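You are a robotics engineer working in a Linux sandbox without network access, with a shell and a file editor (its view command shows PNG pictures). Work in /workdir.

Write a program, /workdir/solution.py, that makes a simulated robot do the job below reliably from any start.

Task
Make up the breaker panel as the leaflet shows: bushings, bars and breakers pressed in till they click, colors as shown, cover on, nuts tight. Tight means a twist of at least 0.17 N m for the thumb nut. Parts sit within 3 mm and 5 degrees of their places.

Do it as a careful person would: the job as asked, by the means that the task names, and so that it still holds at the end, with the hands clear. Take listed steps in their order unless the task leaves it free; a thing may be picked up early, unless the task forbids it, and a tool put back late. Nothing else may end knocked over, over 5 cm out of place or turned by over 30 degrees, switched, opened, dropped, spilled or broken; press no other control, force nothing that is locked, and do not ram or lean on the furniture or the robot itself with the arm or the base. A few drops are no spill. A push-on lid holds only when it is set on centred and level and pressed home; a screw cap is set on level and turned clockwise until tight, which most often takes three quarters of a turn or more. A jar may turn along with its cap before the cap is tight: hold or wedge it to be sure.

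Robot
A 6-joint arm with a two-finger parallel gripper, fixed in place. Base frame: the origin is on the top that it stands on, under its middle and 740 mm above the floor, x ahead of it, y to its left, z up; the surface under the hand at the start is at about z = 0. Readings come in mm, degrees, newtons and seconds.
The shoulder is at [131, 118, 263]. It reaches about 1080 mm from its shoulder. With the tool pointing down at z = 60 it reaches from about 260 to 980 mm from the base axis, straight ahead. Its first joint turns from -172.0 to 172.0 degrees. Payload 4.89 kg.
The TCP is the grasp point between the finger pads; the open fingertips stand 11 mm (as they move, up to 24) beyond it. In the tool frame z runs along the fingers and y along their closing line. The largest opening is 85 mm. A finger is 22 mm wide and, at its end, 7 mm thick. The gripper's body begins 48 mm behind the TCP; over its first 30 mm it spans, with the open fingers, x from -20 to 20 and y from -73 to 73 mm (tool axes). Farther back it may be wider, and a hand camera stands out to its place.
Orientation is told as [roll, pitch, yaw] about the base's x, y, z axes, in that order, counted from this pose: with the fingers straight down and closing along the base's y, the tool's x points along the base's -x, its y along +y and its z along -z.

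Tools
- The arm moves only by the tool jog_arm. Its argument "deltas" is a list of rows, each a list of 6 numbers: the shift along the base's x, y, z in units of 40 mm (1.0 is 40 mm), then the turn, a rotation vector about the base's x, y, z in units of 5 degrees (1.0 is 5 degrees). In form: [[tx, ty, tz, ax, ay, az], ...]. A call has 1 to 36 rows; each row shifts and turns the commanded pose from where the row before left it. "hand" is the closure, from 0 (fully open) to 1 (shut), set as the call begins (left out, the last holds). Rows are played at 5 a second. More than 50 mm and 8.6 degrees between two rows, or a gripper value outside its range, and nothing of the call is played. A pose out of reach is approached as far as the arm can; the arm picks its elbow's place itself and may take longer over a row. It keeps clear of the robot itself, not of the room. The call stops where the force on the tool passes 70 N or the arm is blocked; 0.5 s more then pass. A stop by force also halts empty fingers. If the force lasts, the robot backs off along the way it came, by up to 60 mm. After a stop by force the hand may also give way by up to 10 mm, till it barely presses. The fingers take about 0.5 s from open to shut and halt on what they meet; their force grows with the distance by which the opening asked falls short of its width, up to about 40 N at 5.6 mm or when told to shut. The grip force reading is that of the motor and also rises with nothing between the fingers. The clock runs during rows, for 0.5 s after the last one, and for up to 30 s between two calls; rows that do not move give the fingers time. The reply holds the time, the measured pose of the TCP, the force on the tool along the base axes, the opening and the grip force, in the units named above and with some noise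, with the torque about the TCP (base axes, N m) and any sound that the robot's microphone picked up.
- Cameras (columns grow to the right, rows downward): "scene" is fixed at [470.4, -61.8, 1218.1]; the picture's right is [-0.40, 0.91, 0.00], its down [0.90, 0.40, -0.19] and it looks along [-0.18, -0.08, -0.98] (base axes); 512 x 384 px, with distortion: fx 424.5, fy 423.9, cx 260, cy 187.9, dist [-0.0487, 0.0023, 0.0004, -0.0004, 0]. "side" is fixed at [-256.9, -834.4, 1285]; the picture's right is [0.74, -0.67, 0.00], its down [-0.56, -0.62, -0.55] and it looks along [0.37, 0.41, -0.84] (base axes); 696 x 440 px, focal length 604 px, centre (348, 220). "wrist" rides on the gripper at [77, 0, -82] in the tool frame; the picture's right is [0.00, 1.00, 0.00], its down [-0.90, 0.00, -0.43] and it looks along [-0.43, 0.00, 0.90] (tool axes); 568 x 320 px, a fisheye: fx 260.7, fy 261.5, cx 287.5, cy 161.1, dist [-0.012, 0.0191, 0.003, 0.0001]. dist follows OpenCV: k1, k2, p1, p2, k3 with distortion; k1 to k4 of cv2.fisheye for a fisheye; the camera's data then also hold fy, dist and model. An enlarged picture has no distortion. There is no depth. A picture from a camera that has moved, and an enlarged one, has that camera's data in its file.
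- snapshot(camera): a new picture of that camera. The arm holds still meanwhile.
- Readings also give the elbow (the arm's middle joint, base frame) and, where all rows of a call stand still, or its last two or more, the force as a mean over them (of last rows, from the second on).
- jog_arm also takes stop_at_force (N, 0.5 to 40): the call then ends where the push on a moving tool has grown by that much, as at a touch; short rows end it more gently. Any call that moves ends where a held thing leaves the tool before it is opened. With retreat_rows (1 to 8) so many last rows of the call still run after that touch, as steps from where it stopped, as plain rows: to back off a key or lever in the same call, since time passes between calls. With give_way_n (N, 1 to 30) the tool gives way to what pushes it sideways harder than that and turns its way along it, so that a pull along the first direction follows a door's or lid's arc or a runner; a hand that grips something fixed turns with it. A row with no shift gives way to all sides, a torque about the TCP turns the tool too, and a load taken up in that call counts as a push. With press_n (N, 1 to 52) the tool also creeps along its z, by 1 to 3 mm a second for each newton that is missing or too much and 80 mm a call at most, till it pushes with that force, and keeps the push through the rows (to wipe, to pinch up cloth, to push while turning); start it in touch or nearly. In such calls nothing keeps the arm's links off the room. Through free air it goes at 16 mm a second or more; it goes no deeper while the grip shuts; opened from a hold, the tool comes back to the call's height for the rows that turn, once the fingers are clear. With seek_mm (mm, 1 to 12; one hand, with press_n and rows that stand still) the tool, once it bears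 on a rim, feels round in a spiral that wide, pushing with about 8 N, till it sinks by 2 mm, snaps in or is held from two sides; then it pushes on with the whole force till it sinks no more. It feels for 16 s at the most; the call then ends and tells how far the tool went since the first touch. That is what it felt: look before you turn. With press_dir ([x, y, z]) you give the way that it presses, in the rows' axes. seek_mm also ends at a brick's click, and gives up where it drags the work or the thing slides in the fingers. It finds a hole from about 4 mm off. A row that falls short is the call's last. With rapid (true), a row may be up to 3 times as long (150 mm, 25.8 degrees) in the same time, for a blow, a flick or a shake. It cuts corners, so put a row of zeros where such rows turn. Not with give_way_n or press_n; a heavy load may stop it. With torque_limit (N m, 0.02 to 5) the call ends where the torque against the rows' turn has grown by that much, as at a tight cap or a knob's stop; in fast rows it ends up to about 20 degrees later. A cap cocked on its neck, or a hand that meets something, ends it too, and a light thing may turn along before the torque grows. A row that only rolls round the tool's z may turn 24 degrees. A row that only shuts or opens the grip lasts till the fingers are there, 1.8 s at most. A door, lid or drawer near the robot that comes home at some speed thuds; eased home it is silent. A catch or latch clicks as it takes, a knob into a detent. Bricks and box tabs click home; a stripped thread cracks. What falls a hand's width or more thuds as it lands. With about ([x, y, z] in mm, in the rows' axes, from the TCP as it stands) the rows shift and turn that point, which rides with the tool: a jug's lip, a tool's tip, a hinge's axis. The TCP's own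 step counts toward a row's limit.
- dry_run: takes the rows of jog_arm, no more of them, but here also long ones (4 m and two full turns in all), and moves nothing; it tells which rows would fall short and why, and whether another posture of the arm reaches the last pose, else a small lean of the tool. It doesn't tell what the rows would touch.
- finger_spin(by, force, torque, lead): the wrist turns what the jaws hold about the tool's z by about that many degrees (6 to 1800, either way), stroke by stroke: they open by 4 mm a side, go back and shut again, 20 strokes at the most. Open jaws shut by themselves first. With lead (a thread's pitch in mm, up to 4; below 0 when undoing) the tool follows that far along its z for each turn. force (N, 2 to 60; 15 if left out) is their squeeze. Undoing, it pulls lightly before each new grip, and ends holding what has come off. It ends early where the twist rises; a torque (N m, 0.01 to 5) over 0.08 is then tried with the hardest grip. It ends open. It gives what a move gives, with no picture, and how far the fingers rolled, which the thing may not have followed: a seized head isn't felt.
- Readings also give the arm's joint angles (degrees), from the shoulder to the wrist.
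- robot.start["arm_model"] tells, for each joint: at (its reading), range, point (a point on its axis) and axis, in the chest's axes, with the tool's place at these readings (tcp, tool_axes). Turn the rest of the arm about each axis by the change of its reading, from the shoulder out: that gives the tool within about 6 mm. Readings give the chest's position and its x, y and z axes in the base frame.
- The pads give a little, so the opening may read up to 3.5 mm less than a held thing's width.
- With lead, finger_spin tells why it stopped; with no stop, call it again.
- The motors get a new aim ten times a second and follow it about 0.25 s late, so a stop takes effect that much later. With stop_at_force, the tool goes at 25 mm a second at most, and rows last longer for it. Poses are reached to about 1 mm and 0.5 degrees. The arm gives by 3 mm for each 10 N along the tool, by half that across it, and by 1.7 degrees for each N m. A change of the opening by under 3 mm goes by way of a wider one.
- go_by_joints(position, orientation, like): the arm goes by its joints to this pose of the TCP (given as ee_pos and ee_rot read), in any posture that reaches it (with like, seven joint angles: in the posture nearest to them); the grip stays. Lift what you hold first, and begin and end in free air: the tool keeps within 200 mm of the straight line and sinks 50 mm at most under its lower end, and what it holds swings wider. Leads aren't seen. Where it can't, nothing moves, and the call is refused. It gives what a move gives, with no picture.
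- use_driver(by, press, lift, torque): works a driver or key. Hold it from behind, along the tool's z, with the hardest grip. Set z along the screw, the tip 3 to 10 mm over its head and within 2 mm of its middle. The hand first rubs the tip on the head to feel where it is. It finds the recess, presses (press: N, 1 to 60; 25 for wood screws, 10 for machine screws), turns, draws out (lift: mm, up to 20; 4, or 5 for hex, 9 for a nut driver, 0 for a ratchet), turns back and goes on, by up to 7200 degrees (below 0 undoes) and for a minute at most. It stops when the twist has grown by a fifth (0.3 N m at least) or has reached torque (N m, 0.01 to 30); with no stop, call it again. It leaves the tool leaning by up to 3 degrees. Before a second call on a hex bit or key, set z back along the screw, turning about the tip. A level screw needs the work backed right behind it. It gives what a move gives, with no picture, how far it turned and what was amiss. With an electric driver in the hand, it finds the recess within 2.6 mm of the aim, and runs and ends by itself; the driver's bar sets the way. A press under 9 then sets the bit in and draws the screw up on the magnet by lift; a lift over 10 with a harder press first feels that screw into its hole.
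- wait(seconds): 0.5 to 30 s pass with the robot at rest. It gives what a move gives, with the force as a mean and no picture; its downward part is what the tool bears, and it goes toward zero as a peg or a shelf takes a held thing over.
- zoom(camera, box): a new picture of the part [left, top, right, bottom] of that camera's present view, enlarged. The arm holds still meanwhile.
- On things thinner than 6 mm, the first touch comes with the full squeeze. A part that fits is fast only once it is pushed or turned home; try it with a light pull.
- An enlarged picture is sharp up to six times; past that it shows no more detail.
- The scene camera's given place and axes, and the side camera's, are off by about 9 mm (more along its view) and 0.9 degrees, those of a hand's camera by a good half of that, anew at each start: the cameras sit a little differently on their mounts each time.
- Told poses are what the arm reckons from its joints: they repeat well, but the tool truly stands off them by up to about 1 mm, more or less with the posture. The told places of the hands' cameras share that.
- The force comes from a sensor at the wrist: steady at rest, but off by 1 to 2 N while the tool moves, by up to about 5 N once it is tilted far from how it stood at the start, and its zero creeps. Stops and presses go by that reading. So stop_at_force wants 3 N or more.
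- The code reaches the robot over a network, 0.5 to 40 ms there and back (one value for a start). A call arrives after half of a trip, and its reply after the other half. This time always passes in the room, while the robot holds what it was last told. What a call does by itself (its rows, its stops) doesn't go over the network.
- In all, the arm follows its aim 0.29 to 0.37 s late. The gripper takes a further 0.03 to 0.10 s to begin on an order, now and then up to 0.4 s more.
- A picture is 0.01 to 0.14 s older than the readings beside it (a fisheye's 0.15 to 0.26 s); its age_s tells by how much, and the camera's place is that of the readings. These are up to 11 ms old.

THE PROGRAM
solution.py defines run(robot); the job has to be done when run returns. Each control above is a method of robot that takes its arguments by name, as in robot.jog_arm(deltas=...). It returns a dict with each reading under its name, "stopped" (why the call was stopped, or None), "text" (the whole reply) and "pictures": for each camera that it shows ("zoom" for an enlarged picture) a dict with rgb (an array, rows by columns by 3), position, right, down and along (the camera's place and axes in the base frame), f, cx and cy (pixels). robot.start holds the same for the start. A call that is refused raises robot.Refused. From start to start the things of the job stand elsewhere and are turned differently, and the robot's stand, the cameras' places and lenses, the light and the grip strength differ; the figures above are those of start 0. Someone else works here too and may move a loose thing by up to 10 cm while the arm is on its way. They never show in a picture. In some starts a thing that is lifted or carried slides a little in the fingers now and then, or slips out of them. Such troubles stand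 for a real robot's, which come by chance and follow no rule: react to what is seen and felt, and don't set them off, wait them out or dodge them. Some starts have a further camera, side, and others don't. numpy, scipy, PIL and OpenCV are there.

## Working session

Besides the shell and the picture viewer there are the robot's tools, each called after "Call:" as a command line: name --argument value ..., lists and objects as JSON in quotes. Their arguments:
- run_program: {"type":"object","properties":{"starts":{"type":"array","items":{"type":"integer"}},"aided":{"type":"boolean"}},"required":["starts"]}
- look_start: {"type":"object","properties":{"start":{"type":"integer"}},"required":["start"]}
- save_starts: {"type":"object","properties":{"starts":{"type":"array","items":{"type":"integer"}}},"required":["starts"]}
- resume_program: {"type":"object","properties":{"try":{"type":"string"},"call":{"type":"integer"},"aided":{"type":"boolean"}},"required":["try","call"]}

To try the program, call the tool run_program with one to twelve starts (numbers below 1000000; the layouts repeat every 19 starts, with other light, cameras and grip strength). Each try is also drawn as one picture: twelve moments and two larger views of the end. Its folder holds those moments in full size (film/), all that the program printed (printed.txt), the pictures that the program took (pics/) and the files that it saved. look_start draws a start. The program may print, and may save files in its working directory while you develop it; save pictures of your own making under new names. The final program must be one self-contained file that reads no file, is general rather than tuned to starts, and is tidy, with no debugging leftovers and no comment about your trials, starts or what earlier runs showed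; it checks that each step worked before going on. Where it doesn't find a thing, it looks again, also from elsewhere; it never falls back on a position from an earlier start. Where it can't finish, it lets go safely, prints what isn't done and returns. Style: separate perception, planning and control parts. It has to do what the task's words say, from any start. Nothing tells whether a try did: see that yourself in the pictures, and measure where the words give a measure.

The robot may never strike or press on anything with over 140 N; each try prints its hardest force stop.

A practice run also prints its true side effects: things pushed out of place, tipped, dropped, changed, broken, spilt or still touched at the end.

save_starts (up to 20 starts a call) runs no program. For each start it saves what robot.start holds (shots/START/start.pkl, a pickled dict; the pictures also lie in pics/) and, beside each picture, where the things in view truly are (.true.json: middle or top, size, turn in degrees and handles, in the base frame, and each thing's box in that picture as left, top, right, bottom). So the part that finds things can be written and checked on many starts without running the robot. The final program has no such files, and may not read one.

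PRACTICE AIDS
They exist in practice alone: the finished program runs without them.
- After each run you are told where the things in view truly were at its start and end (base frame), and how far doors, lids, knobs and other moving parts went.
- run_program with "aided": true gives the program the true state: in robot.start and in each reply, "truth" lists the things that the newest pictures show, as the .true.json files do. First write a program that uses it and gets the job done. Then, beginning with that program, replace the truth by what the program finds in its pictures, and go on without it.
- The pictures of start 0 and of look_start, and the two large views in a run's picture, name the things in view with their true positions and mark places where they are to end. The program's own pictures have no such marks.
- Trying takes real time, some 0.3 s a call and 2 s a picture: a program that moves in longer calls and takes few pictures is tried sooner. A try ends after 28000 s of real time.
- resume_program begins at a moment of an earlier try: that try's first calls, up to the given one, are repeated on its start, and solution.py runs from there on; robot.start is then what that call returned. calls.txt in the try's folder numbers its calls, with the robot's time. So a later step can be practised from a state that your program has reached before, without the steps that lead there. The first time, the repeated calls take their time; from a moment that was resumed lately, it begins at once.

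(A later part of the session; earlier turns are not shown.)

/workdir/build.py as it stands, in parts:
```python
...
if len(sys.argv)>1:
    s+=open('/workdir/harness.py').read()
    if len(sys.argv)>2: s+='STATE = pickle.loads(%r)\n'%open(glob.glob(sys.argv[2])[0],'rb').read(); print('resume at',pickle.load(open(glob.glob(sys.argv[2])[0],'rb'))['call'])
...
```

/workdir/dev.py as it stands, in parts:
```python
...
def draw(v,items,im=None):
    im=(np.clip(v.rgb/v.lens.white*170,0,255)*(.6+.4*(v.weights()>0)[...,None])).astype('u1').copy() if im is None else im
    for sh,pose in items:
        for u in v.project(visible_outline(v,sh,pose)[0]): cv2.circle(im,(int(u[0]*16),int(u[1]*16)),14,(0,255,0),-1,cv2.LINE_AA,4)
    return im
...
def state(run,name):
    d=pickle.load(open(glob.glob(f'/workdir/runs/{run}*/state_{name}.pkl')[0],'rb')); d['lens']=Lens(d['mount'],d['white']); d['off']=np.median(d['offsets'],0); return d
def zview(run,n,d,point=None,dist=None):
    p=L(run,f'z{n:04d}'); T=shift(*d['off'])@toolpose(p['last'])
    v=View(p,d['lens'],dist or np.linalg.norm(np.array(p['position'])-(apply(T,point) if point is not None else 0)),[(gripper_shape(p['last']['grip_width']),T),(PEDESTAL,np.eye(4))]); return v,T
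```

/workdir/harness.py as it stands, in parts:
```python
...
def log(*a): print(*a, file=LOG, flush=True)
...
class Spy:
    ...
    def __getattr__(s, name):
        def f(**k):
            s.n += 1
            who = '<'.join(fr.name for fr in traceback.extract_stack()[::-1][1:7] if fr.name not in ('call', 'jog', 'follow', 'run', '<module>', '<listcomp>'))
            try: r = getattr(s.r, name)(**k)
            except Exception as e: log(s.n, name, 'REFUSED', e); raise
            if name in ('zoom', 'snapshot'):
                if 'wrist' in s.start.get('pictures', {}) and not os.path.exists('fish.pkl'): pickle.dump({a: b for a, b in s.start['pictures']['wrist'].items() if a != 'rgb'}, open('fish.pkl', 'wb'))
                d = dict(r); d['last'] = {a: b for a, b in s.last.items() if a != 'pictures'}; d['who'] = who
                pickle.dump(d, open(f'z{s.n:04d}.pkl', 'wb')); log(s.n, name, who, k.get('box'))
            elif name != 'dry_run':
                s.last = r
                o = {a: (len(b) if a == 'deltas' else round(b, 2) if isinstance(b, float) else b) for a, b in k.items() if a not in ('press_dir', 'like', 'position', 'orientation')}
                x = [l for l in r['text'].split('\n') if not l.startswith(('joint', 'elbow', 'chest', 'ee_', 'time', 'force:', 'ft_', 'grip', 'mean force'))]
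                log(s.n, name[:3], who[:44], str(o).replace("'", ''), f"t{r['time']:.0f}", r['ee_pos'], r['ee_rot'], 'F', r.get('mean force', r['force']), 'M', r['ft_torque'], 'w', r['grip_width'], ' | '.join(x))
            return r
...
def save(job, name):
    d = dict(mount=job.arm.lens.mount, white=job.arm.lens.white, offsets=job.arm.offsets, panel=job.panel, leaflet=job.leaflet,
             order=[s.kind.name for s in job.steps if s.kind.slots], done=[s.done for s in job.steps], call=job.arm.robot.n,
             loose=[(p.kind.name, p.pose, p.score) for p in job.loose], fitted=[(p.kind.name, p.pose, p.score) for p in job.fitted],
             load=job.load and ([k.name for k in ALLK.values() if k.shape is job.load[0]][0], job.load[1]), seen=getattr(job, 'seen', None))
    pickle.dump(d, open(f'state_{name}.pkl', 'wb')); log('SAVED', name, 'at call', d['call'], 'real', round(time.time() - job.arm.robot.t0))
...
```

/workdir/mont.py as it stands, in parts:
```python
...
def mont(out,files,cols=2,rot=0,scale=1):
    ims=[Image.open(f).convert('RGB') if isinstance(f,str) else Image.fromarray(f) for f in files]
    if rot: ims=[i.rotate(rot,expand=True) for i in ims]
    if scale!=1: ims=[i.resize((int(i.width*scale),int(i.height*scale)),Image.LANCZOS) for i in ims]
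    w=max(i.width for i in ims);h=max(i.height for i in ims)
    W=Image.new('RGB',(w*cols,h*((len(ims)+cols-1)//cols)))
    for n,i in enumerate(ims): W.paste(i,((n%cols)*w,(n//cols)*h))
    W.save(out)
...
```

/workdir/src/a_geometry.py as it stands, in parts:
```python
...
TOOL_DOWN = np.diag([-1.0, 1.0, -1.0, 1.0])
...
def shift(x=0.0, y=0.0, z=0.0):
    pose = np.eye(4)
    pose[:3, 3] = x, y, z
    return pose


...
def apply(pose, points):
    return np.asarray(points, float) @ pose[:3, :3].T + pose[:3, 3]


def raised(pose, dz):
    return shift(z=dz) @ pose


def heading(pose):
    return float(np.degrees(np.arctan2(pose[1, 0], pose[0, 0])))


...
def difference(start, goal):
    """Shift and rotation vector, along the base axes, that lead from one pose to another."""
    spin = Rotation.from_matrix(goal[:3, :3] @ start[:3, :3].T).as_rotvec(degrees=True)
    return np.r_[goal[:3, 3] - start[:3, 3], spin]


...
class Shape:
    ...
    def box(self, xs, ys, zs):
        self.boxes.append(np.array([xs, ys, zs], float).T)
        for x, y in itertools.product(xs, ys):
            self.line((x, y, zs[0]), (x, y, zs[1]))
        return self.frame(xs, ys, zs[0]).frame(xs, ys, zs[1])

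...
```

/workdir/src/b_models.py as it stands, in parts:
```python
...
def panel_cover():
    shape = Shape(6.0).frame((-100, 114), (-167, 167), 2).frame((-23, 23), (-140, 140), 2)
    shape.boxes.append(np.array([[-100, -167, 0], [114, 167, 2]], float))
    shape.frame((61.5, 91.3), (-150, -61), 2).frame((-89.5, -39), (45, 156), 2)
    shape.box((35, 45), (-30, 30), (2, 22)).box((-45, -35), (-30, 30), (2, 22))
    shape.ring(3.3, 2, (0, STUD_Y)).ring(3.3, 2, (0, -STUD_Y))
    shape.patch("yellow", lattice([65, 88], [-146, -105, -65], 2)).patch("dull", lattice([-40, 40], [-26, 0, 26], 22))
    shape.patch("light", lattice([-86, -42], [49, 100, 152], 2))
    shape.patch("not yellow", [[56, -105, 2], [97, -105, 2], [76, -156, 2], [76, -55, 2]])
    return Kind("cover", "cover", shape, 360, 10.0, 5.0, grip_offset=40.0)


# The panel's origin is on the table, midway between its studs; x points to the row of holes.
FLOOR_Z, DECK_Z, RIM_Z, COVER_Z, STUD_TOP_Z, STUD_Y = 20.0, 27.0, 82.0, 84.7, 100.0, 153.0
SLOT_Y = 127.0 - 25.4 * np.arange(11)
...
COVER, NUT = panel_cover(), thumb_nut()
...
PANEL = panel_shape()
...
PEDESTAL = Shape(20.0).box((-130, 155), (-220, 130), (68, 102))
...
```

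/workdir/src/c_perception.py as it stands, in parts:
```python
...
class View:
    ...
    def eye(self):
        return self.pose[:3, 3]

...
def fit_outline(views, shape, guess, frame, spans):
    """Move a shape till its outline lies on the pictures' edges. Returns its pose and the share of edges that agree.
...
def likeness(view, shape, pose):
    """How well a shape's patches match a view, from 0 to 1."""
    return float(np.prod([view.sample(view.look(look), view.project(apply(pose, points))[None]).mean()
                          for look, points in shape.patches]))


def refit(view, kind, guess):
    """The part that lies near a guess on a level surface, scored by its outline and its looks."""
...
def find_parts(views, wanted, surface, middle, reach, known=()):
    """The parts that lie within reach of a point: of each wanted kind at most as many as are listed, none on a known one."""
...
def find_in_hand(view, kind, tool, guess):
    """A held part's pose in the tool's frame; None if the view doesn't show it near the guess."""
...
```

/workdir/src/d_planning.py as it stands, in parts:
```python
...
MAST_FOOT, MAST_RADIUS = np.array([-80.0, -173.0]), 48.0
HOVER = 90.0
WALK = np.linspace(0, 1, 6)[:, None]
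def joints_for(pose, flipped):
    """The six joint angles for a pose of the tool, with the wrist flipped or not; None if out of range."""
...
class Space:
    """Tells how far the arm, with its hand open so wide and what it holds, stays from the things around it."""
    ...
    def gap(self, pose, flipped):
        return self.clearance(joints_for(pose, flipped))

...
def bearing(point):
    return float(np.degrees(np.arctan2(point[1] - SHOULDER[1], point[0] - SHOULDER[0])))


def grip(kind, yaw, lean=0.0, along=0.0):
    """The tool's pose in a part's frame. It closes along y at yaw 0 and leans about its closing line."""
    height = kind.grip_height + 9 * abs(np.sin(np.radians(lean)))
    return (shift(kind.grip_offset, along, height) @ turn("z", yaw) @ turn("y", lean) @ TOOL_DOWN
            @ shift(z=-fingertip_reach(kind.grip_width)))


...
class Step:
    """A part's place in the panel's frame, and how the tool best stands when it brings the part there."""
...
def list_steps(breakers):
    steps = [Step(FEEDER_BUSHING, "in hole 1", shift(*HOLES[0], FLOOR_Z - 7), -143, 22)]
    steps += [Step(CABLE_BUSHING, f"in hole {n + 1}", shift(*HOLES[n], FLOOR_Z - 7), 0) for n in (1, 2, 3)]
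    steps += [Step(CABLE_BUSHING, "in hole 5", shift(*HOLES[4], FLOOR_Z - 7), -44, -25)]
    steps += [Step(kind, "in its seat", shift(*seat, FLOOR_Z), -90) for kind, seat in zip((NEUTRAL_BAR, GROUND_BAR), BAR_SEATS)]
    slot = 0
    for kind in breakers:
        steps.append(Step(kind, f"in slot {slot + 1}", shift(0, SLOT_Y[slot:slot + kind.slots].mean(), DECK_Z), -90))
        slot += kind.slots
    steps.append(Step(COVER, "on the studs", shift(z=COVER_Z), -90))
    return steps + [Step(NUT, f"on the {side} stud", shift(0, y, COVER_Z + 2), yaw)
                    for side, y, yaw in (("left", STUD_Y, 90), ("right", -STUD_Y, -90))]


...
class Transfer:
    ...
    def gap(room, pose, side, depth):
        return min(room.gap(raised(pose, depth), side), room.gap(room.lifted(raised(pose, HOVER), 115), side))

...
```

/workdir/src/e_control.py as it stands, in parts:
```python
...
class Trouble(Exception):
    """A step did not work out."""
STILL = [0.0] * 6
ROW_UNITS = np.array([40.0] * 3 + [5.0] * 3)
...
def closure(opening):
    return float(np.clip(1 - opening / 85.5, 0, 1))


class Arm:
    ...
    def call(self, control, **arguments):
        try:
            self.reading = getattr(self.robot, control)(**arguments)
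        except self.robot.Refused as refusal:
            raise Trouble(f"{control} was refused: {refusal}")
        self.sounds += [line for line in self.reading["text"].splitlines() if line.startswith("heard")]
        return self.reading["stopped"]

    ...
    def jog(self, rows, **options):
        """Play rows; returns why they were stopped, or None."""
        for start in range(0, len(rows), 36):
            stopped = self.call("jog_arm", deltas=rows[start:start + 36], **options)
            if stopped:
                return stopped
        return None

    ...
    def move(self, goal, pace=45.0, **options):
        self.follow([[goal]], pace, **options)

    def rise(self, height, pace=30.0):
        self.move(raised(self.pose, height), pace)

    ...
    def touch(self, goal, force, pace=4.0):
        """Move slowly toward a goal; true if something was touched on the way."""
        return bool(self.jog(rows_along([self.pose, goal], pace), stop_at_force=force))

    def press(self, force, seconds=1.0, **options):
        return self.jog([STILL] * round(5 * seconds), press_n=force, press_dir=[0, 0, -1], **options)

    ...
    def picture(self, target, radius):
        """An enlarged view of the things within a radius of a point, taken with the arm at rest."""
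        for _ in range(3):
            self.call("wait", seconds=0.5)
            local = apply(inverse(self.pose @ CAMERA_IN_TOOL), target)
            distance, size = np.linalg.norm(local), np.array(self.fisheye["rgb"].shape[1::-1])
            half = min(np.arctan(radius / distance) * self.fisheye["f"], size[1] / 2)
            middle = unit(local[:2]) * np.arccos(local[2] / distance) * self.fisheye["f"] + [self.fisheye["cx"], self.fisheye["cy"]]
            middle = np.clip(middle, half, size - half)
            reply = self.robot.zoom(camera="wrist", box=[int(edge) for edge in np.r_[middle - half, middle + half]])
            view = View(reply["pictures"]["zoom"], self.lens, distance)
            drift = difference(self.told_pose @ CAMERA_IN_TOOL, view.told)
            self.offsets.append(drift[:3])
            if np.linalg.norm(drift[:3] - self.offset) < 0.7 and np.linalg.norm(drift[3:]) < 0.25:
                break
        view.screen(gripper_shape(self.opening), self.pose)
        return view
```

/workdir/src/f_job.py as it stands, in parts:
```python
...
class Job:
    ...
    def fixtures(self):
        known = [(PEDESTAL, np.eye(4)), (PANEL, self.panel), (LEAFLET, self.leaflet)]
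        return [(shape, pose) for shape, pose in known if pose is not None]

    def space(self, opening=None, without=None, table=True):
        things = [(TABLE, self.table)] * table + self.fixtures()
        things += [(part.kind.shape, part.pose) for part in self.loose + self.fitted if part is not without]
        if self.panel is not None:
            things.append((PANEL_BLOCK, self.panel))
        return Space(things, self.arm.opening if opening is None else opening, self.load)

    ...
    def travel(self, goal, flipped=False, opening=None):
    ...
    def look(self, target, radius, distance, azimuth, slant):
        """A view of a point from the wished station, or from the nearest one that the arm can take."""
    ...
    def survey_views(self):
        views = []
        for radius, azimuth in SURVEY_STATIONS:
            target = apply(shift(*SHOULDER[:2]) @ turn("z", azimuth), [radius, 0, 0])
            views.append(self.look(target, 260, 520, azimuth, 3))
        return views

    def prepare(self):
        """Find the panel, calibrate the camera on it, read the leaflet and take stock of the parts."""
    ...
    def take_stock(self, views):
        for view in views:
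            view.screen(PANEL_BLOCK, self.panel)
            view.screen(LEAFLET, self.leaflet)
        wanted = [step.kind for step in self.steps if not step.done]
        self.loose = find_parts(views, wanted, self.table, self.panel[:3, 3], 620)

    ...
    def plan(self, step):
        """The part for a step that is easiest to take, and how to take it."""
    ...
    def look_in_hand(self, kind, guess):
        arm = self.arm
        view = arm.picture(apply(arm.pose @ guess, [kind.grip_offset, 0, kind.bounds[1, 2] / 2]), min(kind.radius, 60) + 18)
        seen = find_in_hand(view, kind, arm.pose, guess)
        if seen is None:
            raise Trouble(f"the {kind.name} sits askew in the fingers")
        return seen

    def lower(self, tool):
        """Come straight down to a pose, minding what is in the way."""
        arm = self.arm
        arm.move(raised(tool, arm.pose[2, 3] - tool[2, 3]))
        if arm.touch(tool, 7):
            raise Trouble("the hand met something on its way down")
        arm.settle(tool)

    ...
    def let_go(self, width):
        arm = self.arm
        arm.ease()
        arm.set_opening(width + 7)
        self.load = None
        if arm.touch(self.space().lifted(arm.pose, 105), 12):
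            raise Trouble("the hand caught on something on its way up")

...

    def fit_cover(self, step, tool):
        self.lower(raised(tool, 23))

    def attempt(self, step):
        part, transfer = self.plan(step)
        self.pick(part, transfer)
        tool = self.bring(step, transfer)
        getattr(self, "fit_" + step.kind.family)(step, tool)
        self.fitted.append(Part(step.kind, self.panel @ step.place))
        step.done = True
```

```bash
cd /workdir; cat > t2.py <<'E'
from dev import *
run='019_start7'; ims=[]
ns=[int(f[-8:-4]) for f in sorted(glob.glob(f'runs/{run}/z*.pkl'))]; d=state(run,'overcover'); d2=state(run,'overnut'); P=d['panel']
for i,n in enumerate(ns[:4]):
    if i in (1,2):
        H=d['load'][1]; v,T=zview(run,n,d,apply(H,[40,0,11])); q=find_in_hand(v,COVER,T,H); ims.append(draw(v,[(COVER.shape,T@q)]))
    elif i==0: v,T=zview(run,n,d,[0,0,115]); p=refit(v,COVER,[p for k,p,s in state('013_start7','ready')['loose'] if k=='cover'][0]); print(p.score,likeness(v,COVER.shape,p.pose)); ims.append(draw(v,[(COVER.shape,p.pose)]))
    elif i==3: v,T=zview(run,n,d,dist=330); p=refit(v,COVER,P@shift(z=84.7)); print(p.score,likeness(v,COVER.shape,p.pose)); ims.append(draw(v,[(COVER.shape,p.pose)]))
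print([i.shape for i in ims])
mont('v/a.png',ims,2,0,1.3)
E
python t2.py; cat mont.py
```

```text
0.5401941848738442 0.5
0.6058705017304705 0.7117624282836914
[(568, 568, 3), (568, 568, 3), (568, 568, 3), (568, 568, 3)]
import sys
from PIL import Image
def mont(out,files,cols=2,rot=0,scale=1):
    ims=[Image.open(f).convert('RGB') if isinstance(f,str) else Image.fromarray(f) for f in files]
    if rot: ims=[i.rotate(rot,expand=True) for i in ims]
    if scale!=1: ims=[i.resize((int(i.width*scale),int(i.height*scale)),Image.LANCZOS) for i in ims]
    w=max(i.width for i in ims);h=max(i.height for i in ims)
    W=Image.new('RGB',(w*cols,h*((len(ims)+cols-1)//cols)))
    for n,i in enumerate(ims): W.paste(i,((n%cols)*w,(n//cols)*h))
    W.save(out)
if __name__=='__main__':
    mont(sys.argv[1],sys.argv[5:],int(sys.argv[2]),int(sys.argv[3]),float(sys.argv[4]))
```

View /workdir/v/a.png

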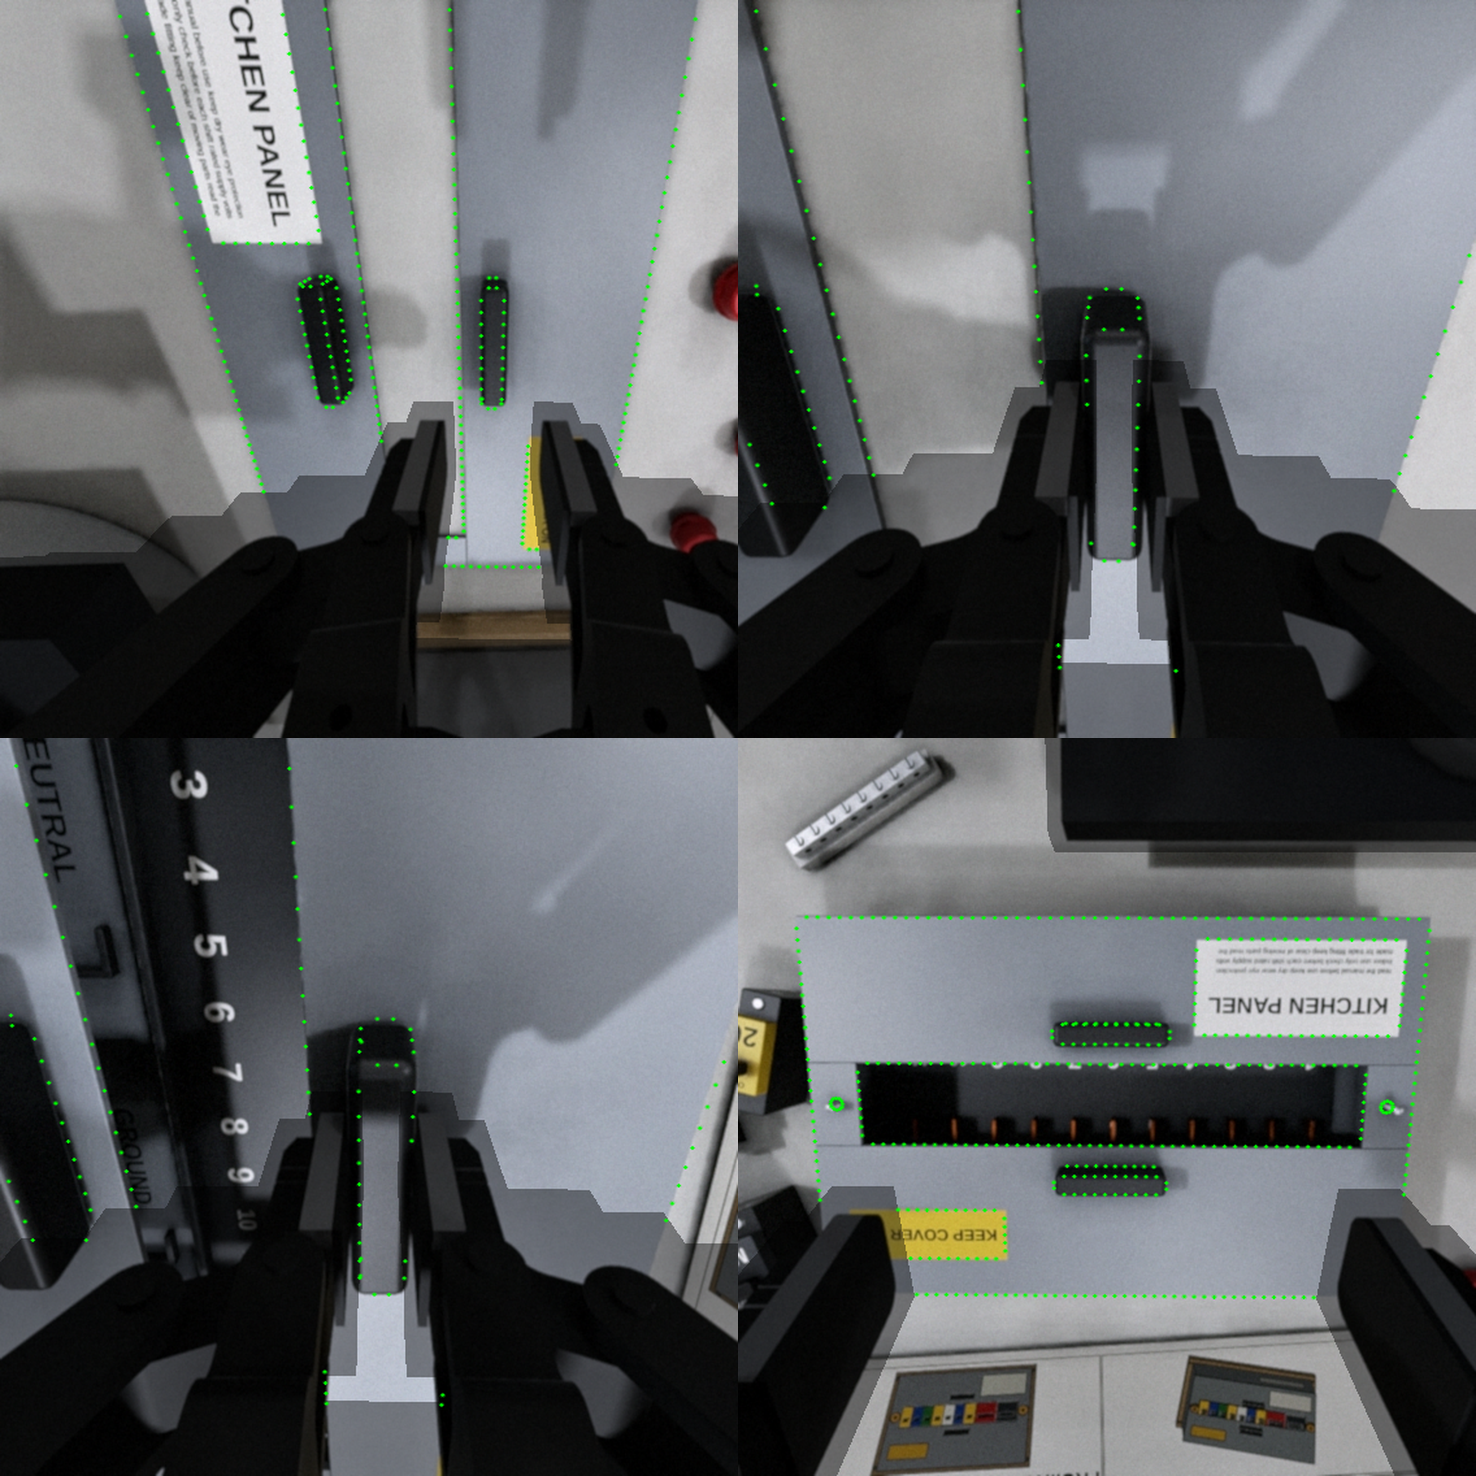

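```bash
cd /workdir; python - <<'E'
import re
def sub(f,a,b):
    s=open(f).read(); assert s.count(a)==1,(f,a,s.count(a)); open(f,'w').write(s.replace(a,b))
sub('src/b_models.py','shape.box((35, 45), (-30, 30), (2, 22)).box((-45, -35), (-30, 30), (2, 22))','shape.box((33.3, 46.7), (-30, 30), (2, 21.5)).box((-46.7, -33.3), (-30, 30), (2, 21.5))')
sub('src/b_models.py','360, 10.0, 5.0, grip_offset=40.0','360, 13.4, 5.0, grip_offset=40.0')
sub('src/e_control.py','half = min(np.arctan(radius / distance) * self.fisheye["f"], size[1] / 2)','half = np.minimum(np.arctan(radius / distance) * self.fisheye["f"], size * [0.37, 0.5])')
sub('src/f_job.py','min(kind.radius, 60) + 18)','min(kind.radius, 60 if kind is not COVER else 100) + 18)')
sub('src/d_planning.py','''    return steps + [Step(NUT, f"on the {side} stud", shift(0, y, COVER_Z + 2), yaw)
                    for side, y, yaw in (("left", STUD_Y, 90), ("right", -STUD_Y, -90))]''','''    return steps + [Step(NUT, "on the left stud", shift(0, STUD_Y, NUT_Z), -55, 14),
                    Step(NUT, "on the right stud", shift(0, -STUD_Y, NUT_Z), -90)]''')
sub('src/b_models.py','FLOOR_Z, DECK_Z, RIM_Z, COVER_Z, STUD_TOP_Z, STUD_Y = 20.0, 27.0, 82.0, 84.7, 100.0, 153.0','FLOOR_Z, DECK_Z, RIM_Z, COVER_Z, NUT_Z, STUD_TOP_Z, STUD_Y = 20.0, 27.0, 82.0, 84.7, 87.1, 100.0, 153.0')
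sub('src/f_job.py','''    def fit_cover(self, step, tool):
        self.lower(raised(tool, 23))
''','''    def slip_over_studs(self, tool, slack, force):
        """Lower what is held till it is within some slack of its place, feeling round for the studs if it stops short."""
        arm = self.arm
        self.lower(raised(tool, 21))
        arm.touch(raised(tool, -3), force, pace=2.0)
        for seek in (3.0, 6.0):
            if arm.pose[2, 3] - tool[2, 3] > slack:
                arm.press(force, seek_mm=seek)
        if arm.pose[2, 3] - tool[2, 3] > slack:
            raise Trouble("it doesn't go onto the stud")

    def fit_cover(self, step, tool):
        self.slip_over_studs(tool, 3.5, 13)
        self.let_go(step.kind.grip_width)

    def fit_nut(self, step, tool):
        self.slip_over_studs(tool, 8.5, 5)
        self.let_go(step.kind.grip_width)
        self.tighten(step)

    def tighten(self, step):
        """Run a nut down in light strokes that keep clear of the toggles, and then twist it tight."""
        arm, seat = self.arm, self.panel @ step.place
        start, flipped = plan_strokes(step, self.panel, Space(self.fixtures(), 30), arm.flipped)
        self.travel(raised(start, 30), flipped, 30)
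        self.lower(start)
        for _ in range(4):
            height = nut_height(arm.picture(apply(seat, [0, 0, 10]), 28), seat)
            if height is None:
                raise Trouble("the nut isn't on its stud")
            if height < 0.6:
                break
            for _ in range(int(360 * (height - 0.2) / STROKE)):
                arm.jog([STILL] * 2 + [[0, 0, 0, 0, 0, -STROKE / 20]] * 4, hand=closure(NUT.grip_width - 2))
                arm.jog([STILL] * 2 + [(difference(arm.pose, start) / ROW_UNITS * [0.2, 0.2, 0.2, 0, 0, 0.25]).tolist()] * 4, hand=closure(29.5))
        for torque in [0.27] * 6 + [0.22] * 3:
            arm.move(start)
            arm.call("finger_spin", by=STROKE - 5, lead=1.0, torque=torque)
            if "rose to the torque" in arm.reading["text"]:
                break
        else:
            raise Trouble("the nut doesn't get tight")
        arm.move(start)
        height = nut_height(arm.picture(apply(seat, [0, 0, 10]), 28), seat)
        arm.rise(30)
        if height is None or height > 1.5:
            raise Trouble("the nut is tight but not down on the cover")
''')
open('src/d_planning.py','a').write('''

def plan_strokes(step, panel, space, flipped):
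    """The tool's pose at the start of each stroke on a nut, and the side that the wrist is on."""
    middle = 16.0 * np.sign(step.place[1, 3])
    for side, yaw in itertools.product((flipped, not flipped), (-90, 90)):
        arc = [panel @ step.place @ grip(NUT, yaw + middle + spin) for spin in np.linspace(STROKE / 2, -STROKE / 2, 7)]
        if all(space.gap(raised(pose, dz), side) > 0 for pose in arc for dz in (0, 30)):
            return arc[0], side
    raise Trouble("the hand can't turn the nut")
''')
sub('src/d_planning.py','HOVER = 90.0','HOVER, STROKE = 90.0, 80.0')
open('src/c_perception.py','a').write('''

def nut_height(view, seat):
    """How far a nut on its stud stands over its seat; None if there is none."""
    guess = raised(seat, 3)
    pose, agreement = fit_outline([view], NUT.shape, guess, guess, (0.5, 0.5, 6, 0, 0, 0))
    return float(pose[2, 3] - seat[2, 3]) if agreement > 0.6 else None
''')
E
cat > e8.py <<'E'
def drop_data(job, step, n):
    arm = job.arm; at = arm.pose[:3, 3].copy(); job.load = None; kind = step.kind
    arm.rise(40)
    vs = [job.look([at[0], at[1], 20], 190, 340, bearing(at) + az, sl) for az, sl in ((0, 5), (-60, 28), (60, 28))]
    tr = [t for t in arm.robot.last_truth if kind.name in t['name']]
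    known = job.loose + job.fitted
    tr = [t for t in tr if all(np.hypot(*(p.middle[:2] - t['centre'][:2])) > 6 for p in known if p.kind is kind)]
    print('  DROP', kind.name, 'tool', at.round(), 'truth', [(t['centre'], t['yaw'], t['tilt']) for t in tr])
    pickle.dump(dict(kind=kind.name, at=at, truth=arm.robot.last_truth, call=arm.robot.n), open(f'drop{n}.pkl', 'wb'))
    for t in tr[:1]:
        for az, sl in ((-35, 22), (35, 22)): job.look(t['centre'], kind.radius + 40, 230, bearing(t['centre']) + az, sl)
    save(job, f'drop{n}')
    found = find_parts(vs, [kind], job.table, at, 200, known)
    job.loose += found
    return bool(found)
def run(robot):
    job = Job(Spy(robot)); arm = job.arm
    job.prepare(); save(job, 'ready'); print('found', len(job.loose)); n = 0
    for i, step in enumerate(job.steps):
        for k in range(3):
            log('STEP', i, step.kind.name)
            try:
                if job.plan(step)[0] is None: print(i, 'no plan'); break
                job.attempt(step); break
            except Trouble as t:
                log('TROUBLE', t); print(i, str(t)[:70])
                try:
                    if 'left the tool' in str(t) or (job.load and arm.opening < 2):
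                        n += 1
                        if not drop_data(job, step, n): break
                    elif job.load: raise
                    elif 'no longer' in str(t):
                        job.take_stock(job.survey_views()); print('restock', len(job.loose))
                    else:
                        arm.rise(60); break
                except Trouble as t:
                    print('END', t); return
        if i < 16: job.look(apply(job.panel, [0, 0, 40]), 200, 330, 0, 8)
        save(job, f's{i}')
    print('done', sum(s.done for s in job.steps), 'real', round(time.time() - arm.robot.t0))
E
python - <<'E'
s=open('/workdir/harness.py').read()
s=s.replace("            if name in ('zoom', 'snapshot'):\n","            if r.get('truth'): s.last_truth = r['truth']['things'] if isinstance(r['truth'], dict) else r['truth']\n            if name in ('zoom', 'snapshot'):\n")
s+='''
_nh = nut_height
def nut_height(view, seat):
    r = _nh(view, seat); log('   NUT', r); return r
'''
open('/workdir/harness.py','w').write(s)
E
python build.py e8.py; python - <<'E'
import sys; sys.path.insert(0,'/workdir')
from dev import *
P=pickle.load(open(f'runs/009_start7/calib.pkl','rb'))[2]
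for st in list_steps([])[-2:]:
    for fl in (False,True):
        a,b=plan_strokes(st,P,Space([(PEDESTAL,np.eye(4)),(PANEL,P)],30),fl); print(heading(a@TOOL_DOWN),b,joints_for(a,b))
r=pickle.load(open(glob.glob('runs/009_start7/cal0.pkl')[0],'rb')); print(r.keys()); print(str(r.get('truth'))[:300])
E
```

```text
146.0 True [-43.12   9.91 135.27 -34.82 -90.    -9.12]
146.0 True [-43.12   9.91 135.27 -34.82 -90.    -9.12]
-66.0 False [-74.33   9.55 135.75 145.3   90.    -8.33]
114.00000000000001 True [-74.33  29.81 104.11 -46.08 -90.    -8.33]
dict_keys(['stopped', 'text', '2.07 times; it has an f, cx and cy of its own', 'truth', 'pictures', 'last'])
[{'name': 'panel cover', 'centre': [289.0, 208.0, 12.0], 'size': [334.0, 214.0, 23.0], 'yaw': -93.0, 'tilt': 0, 'foot_top_z': [0.0, 23.0]}, {'name': 'feeder bushing', 'centre': [499.0, 255.0, 11.0], 'size': [34.0, 34.0, 22.0], 'yaw': -101.0, 'tilt': 0, 'foot_top_z': [0.0, 22.0]}, {'name': 'cable bus
```

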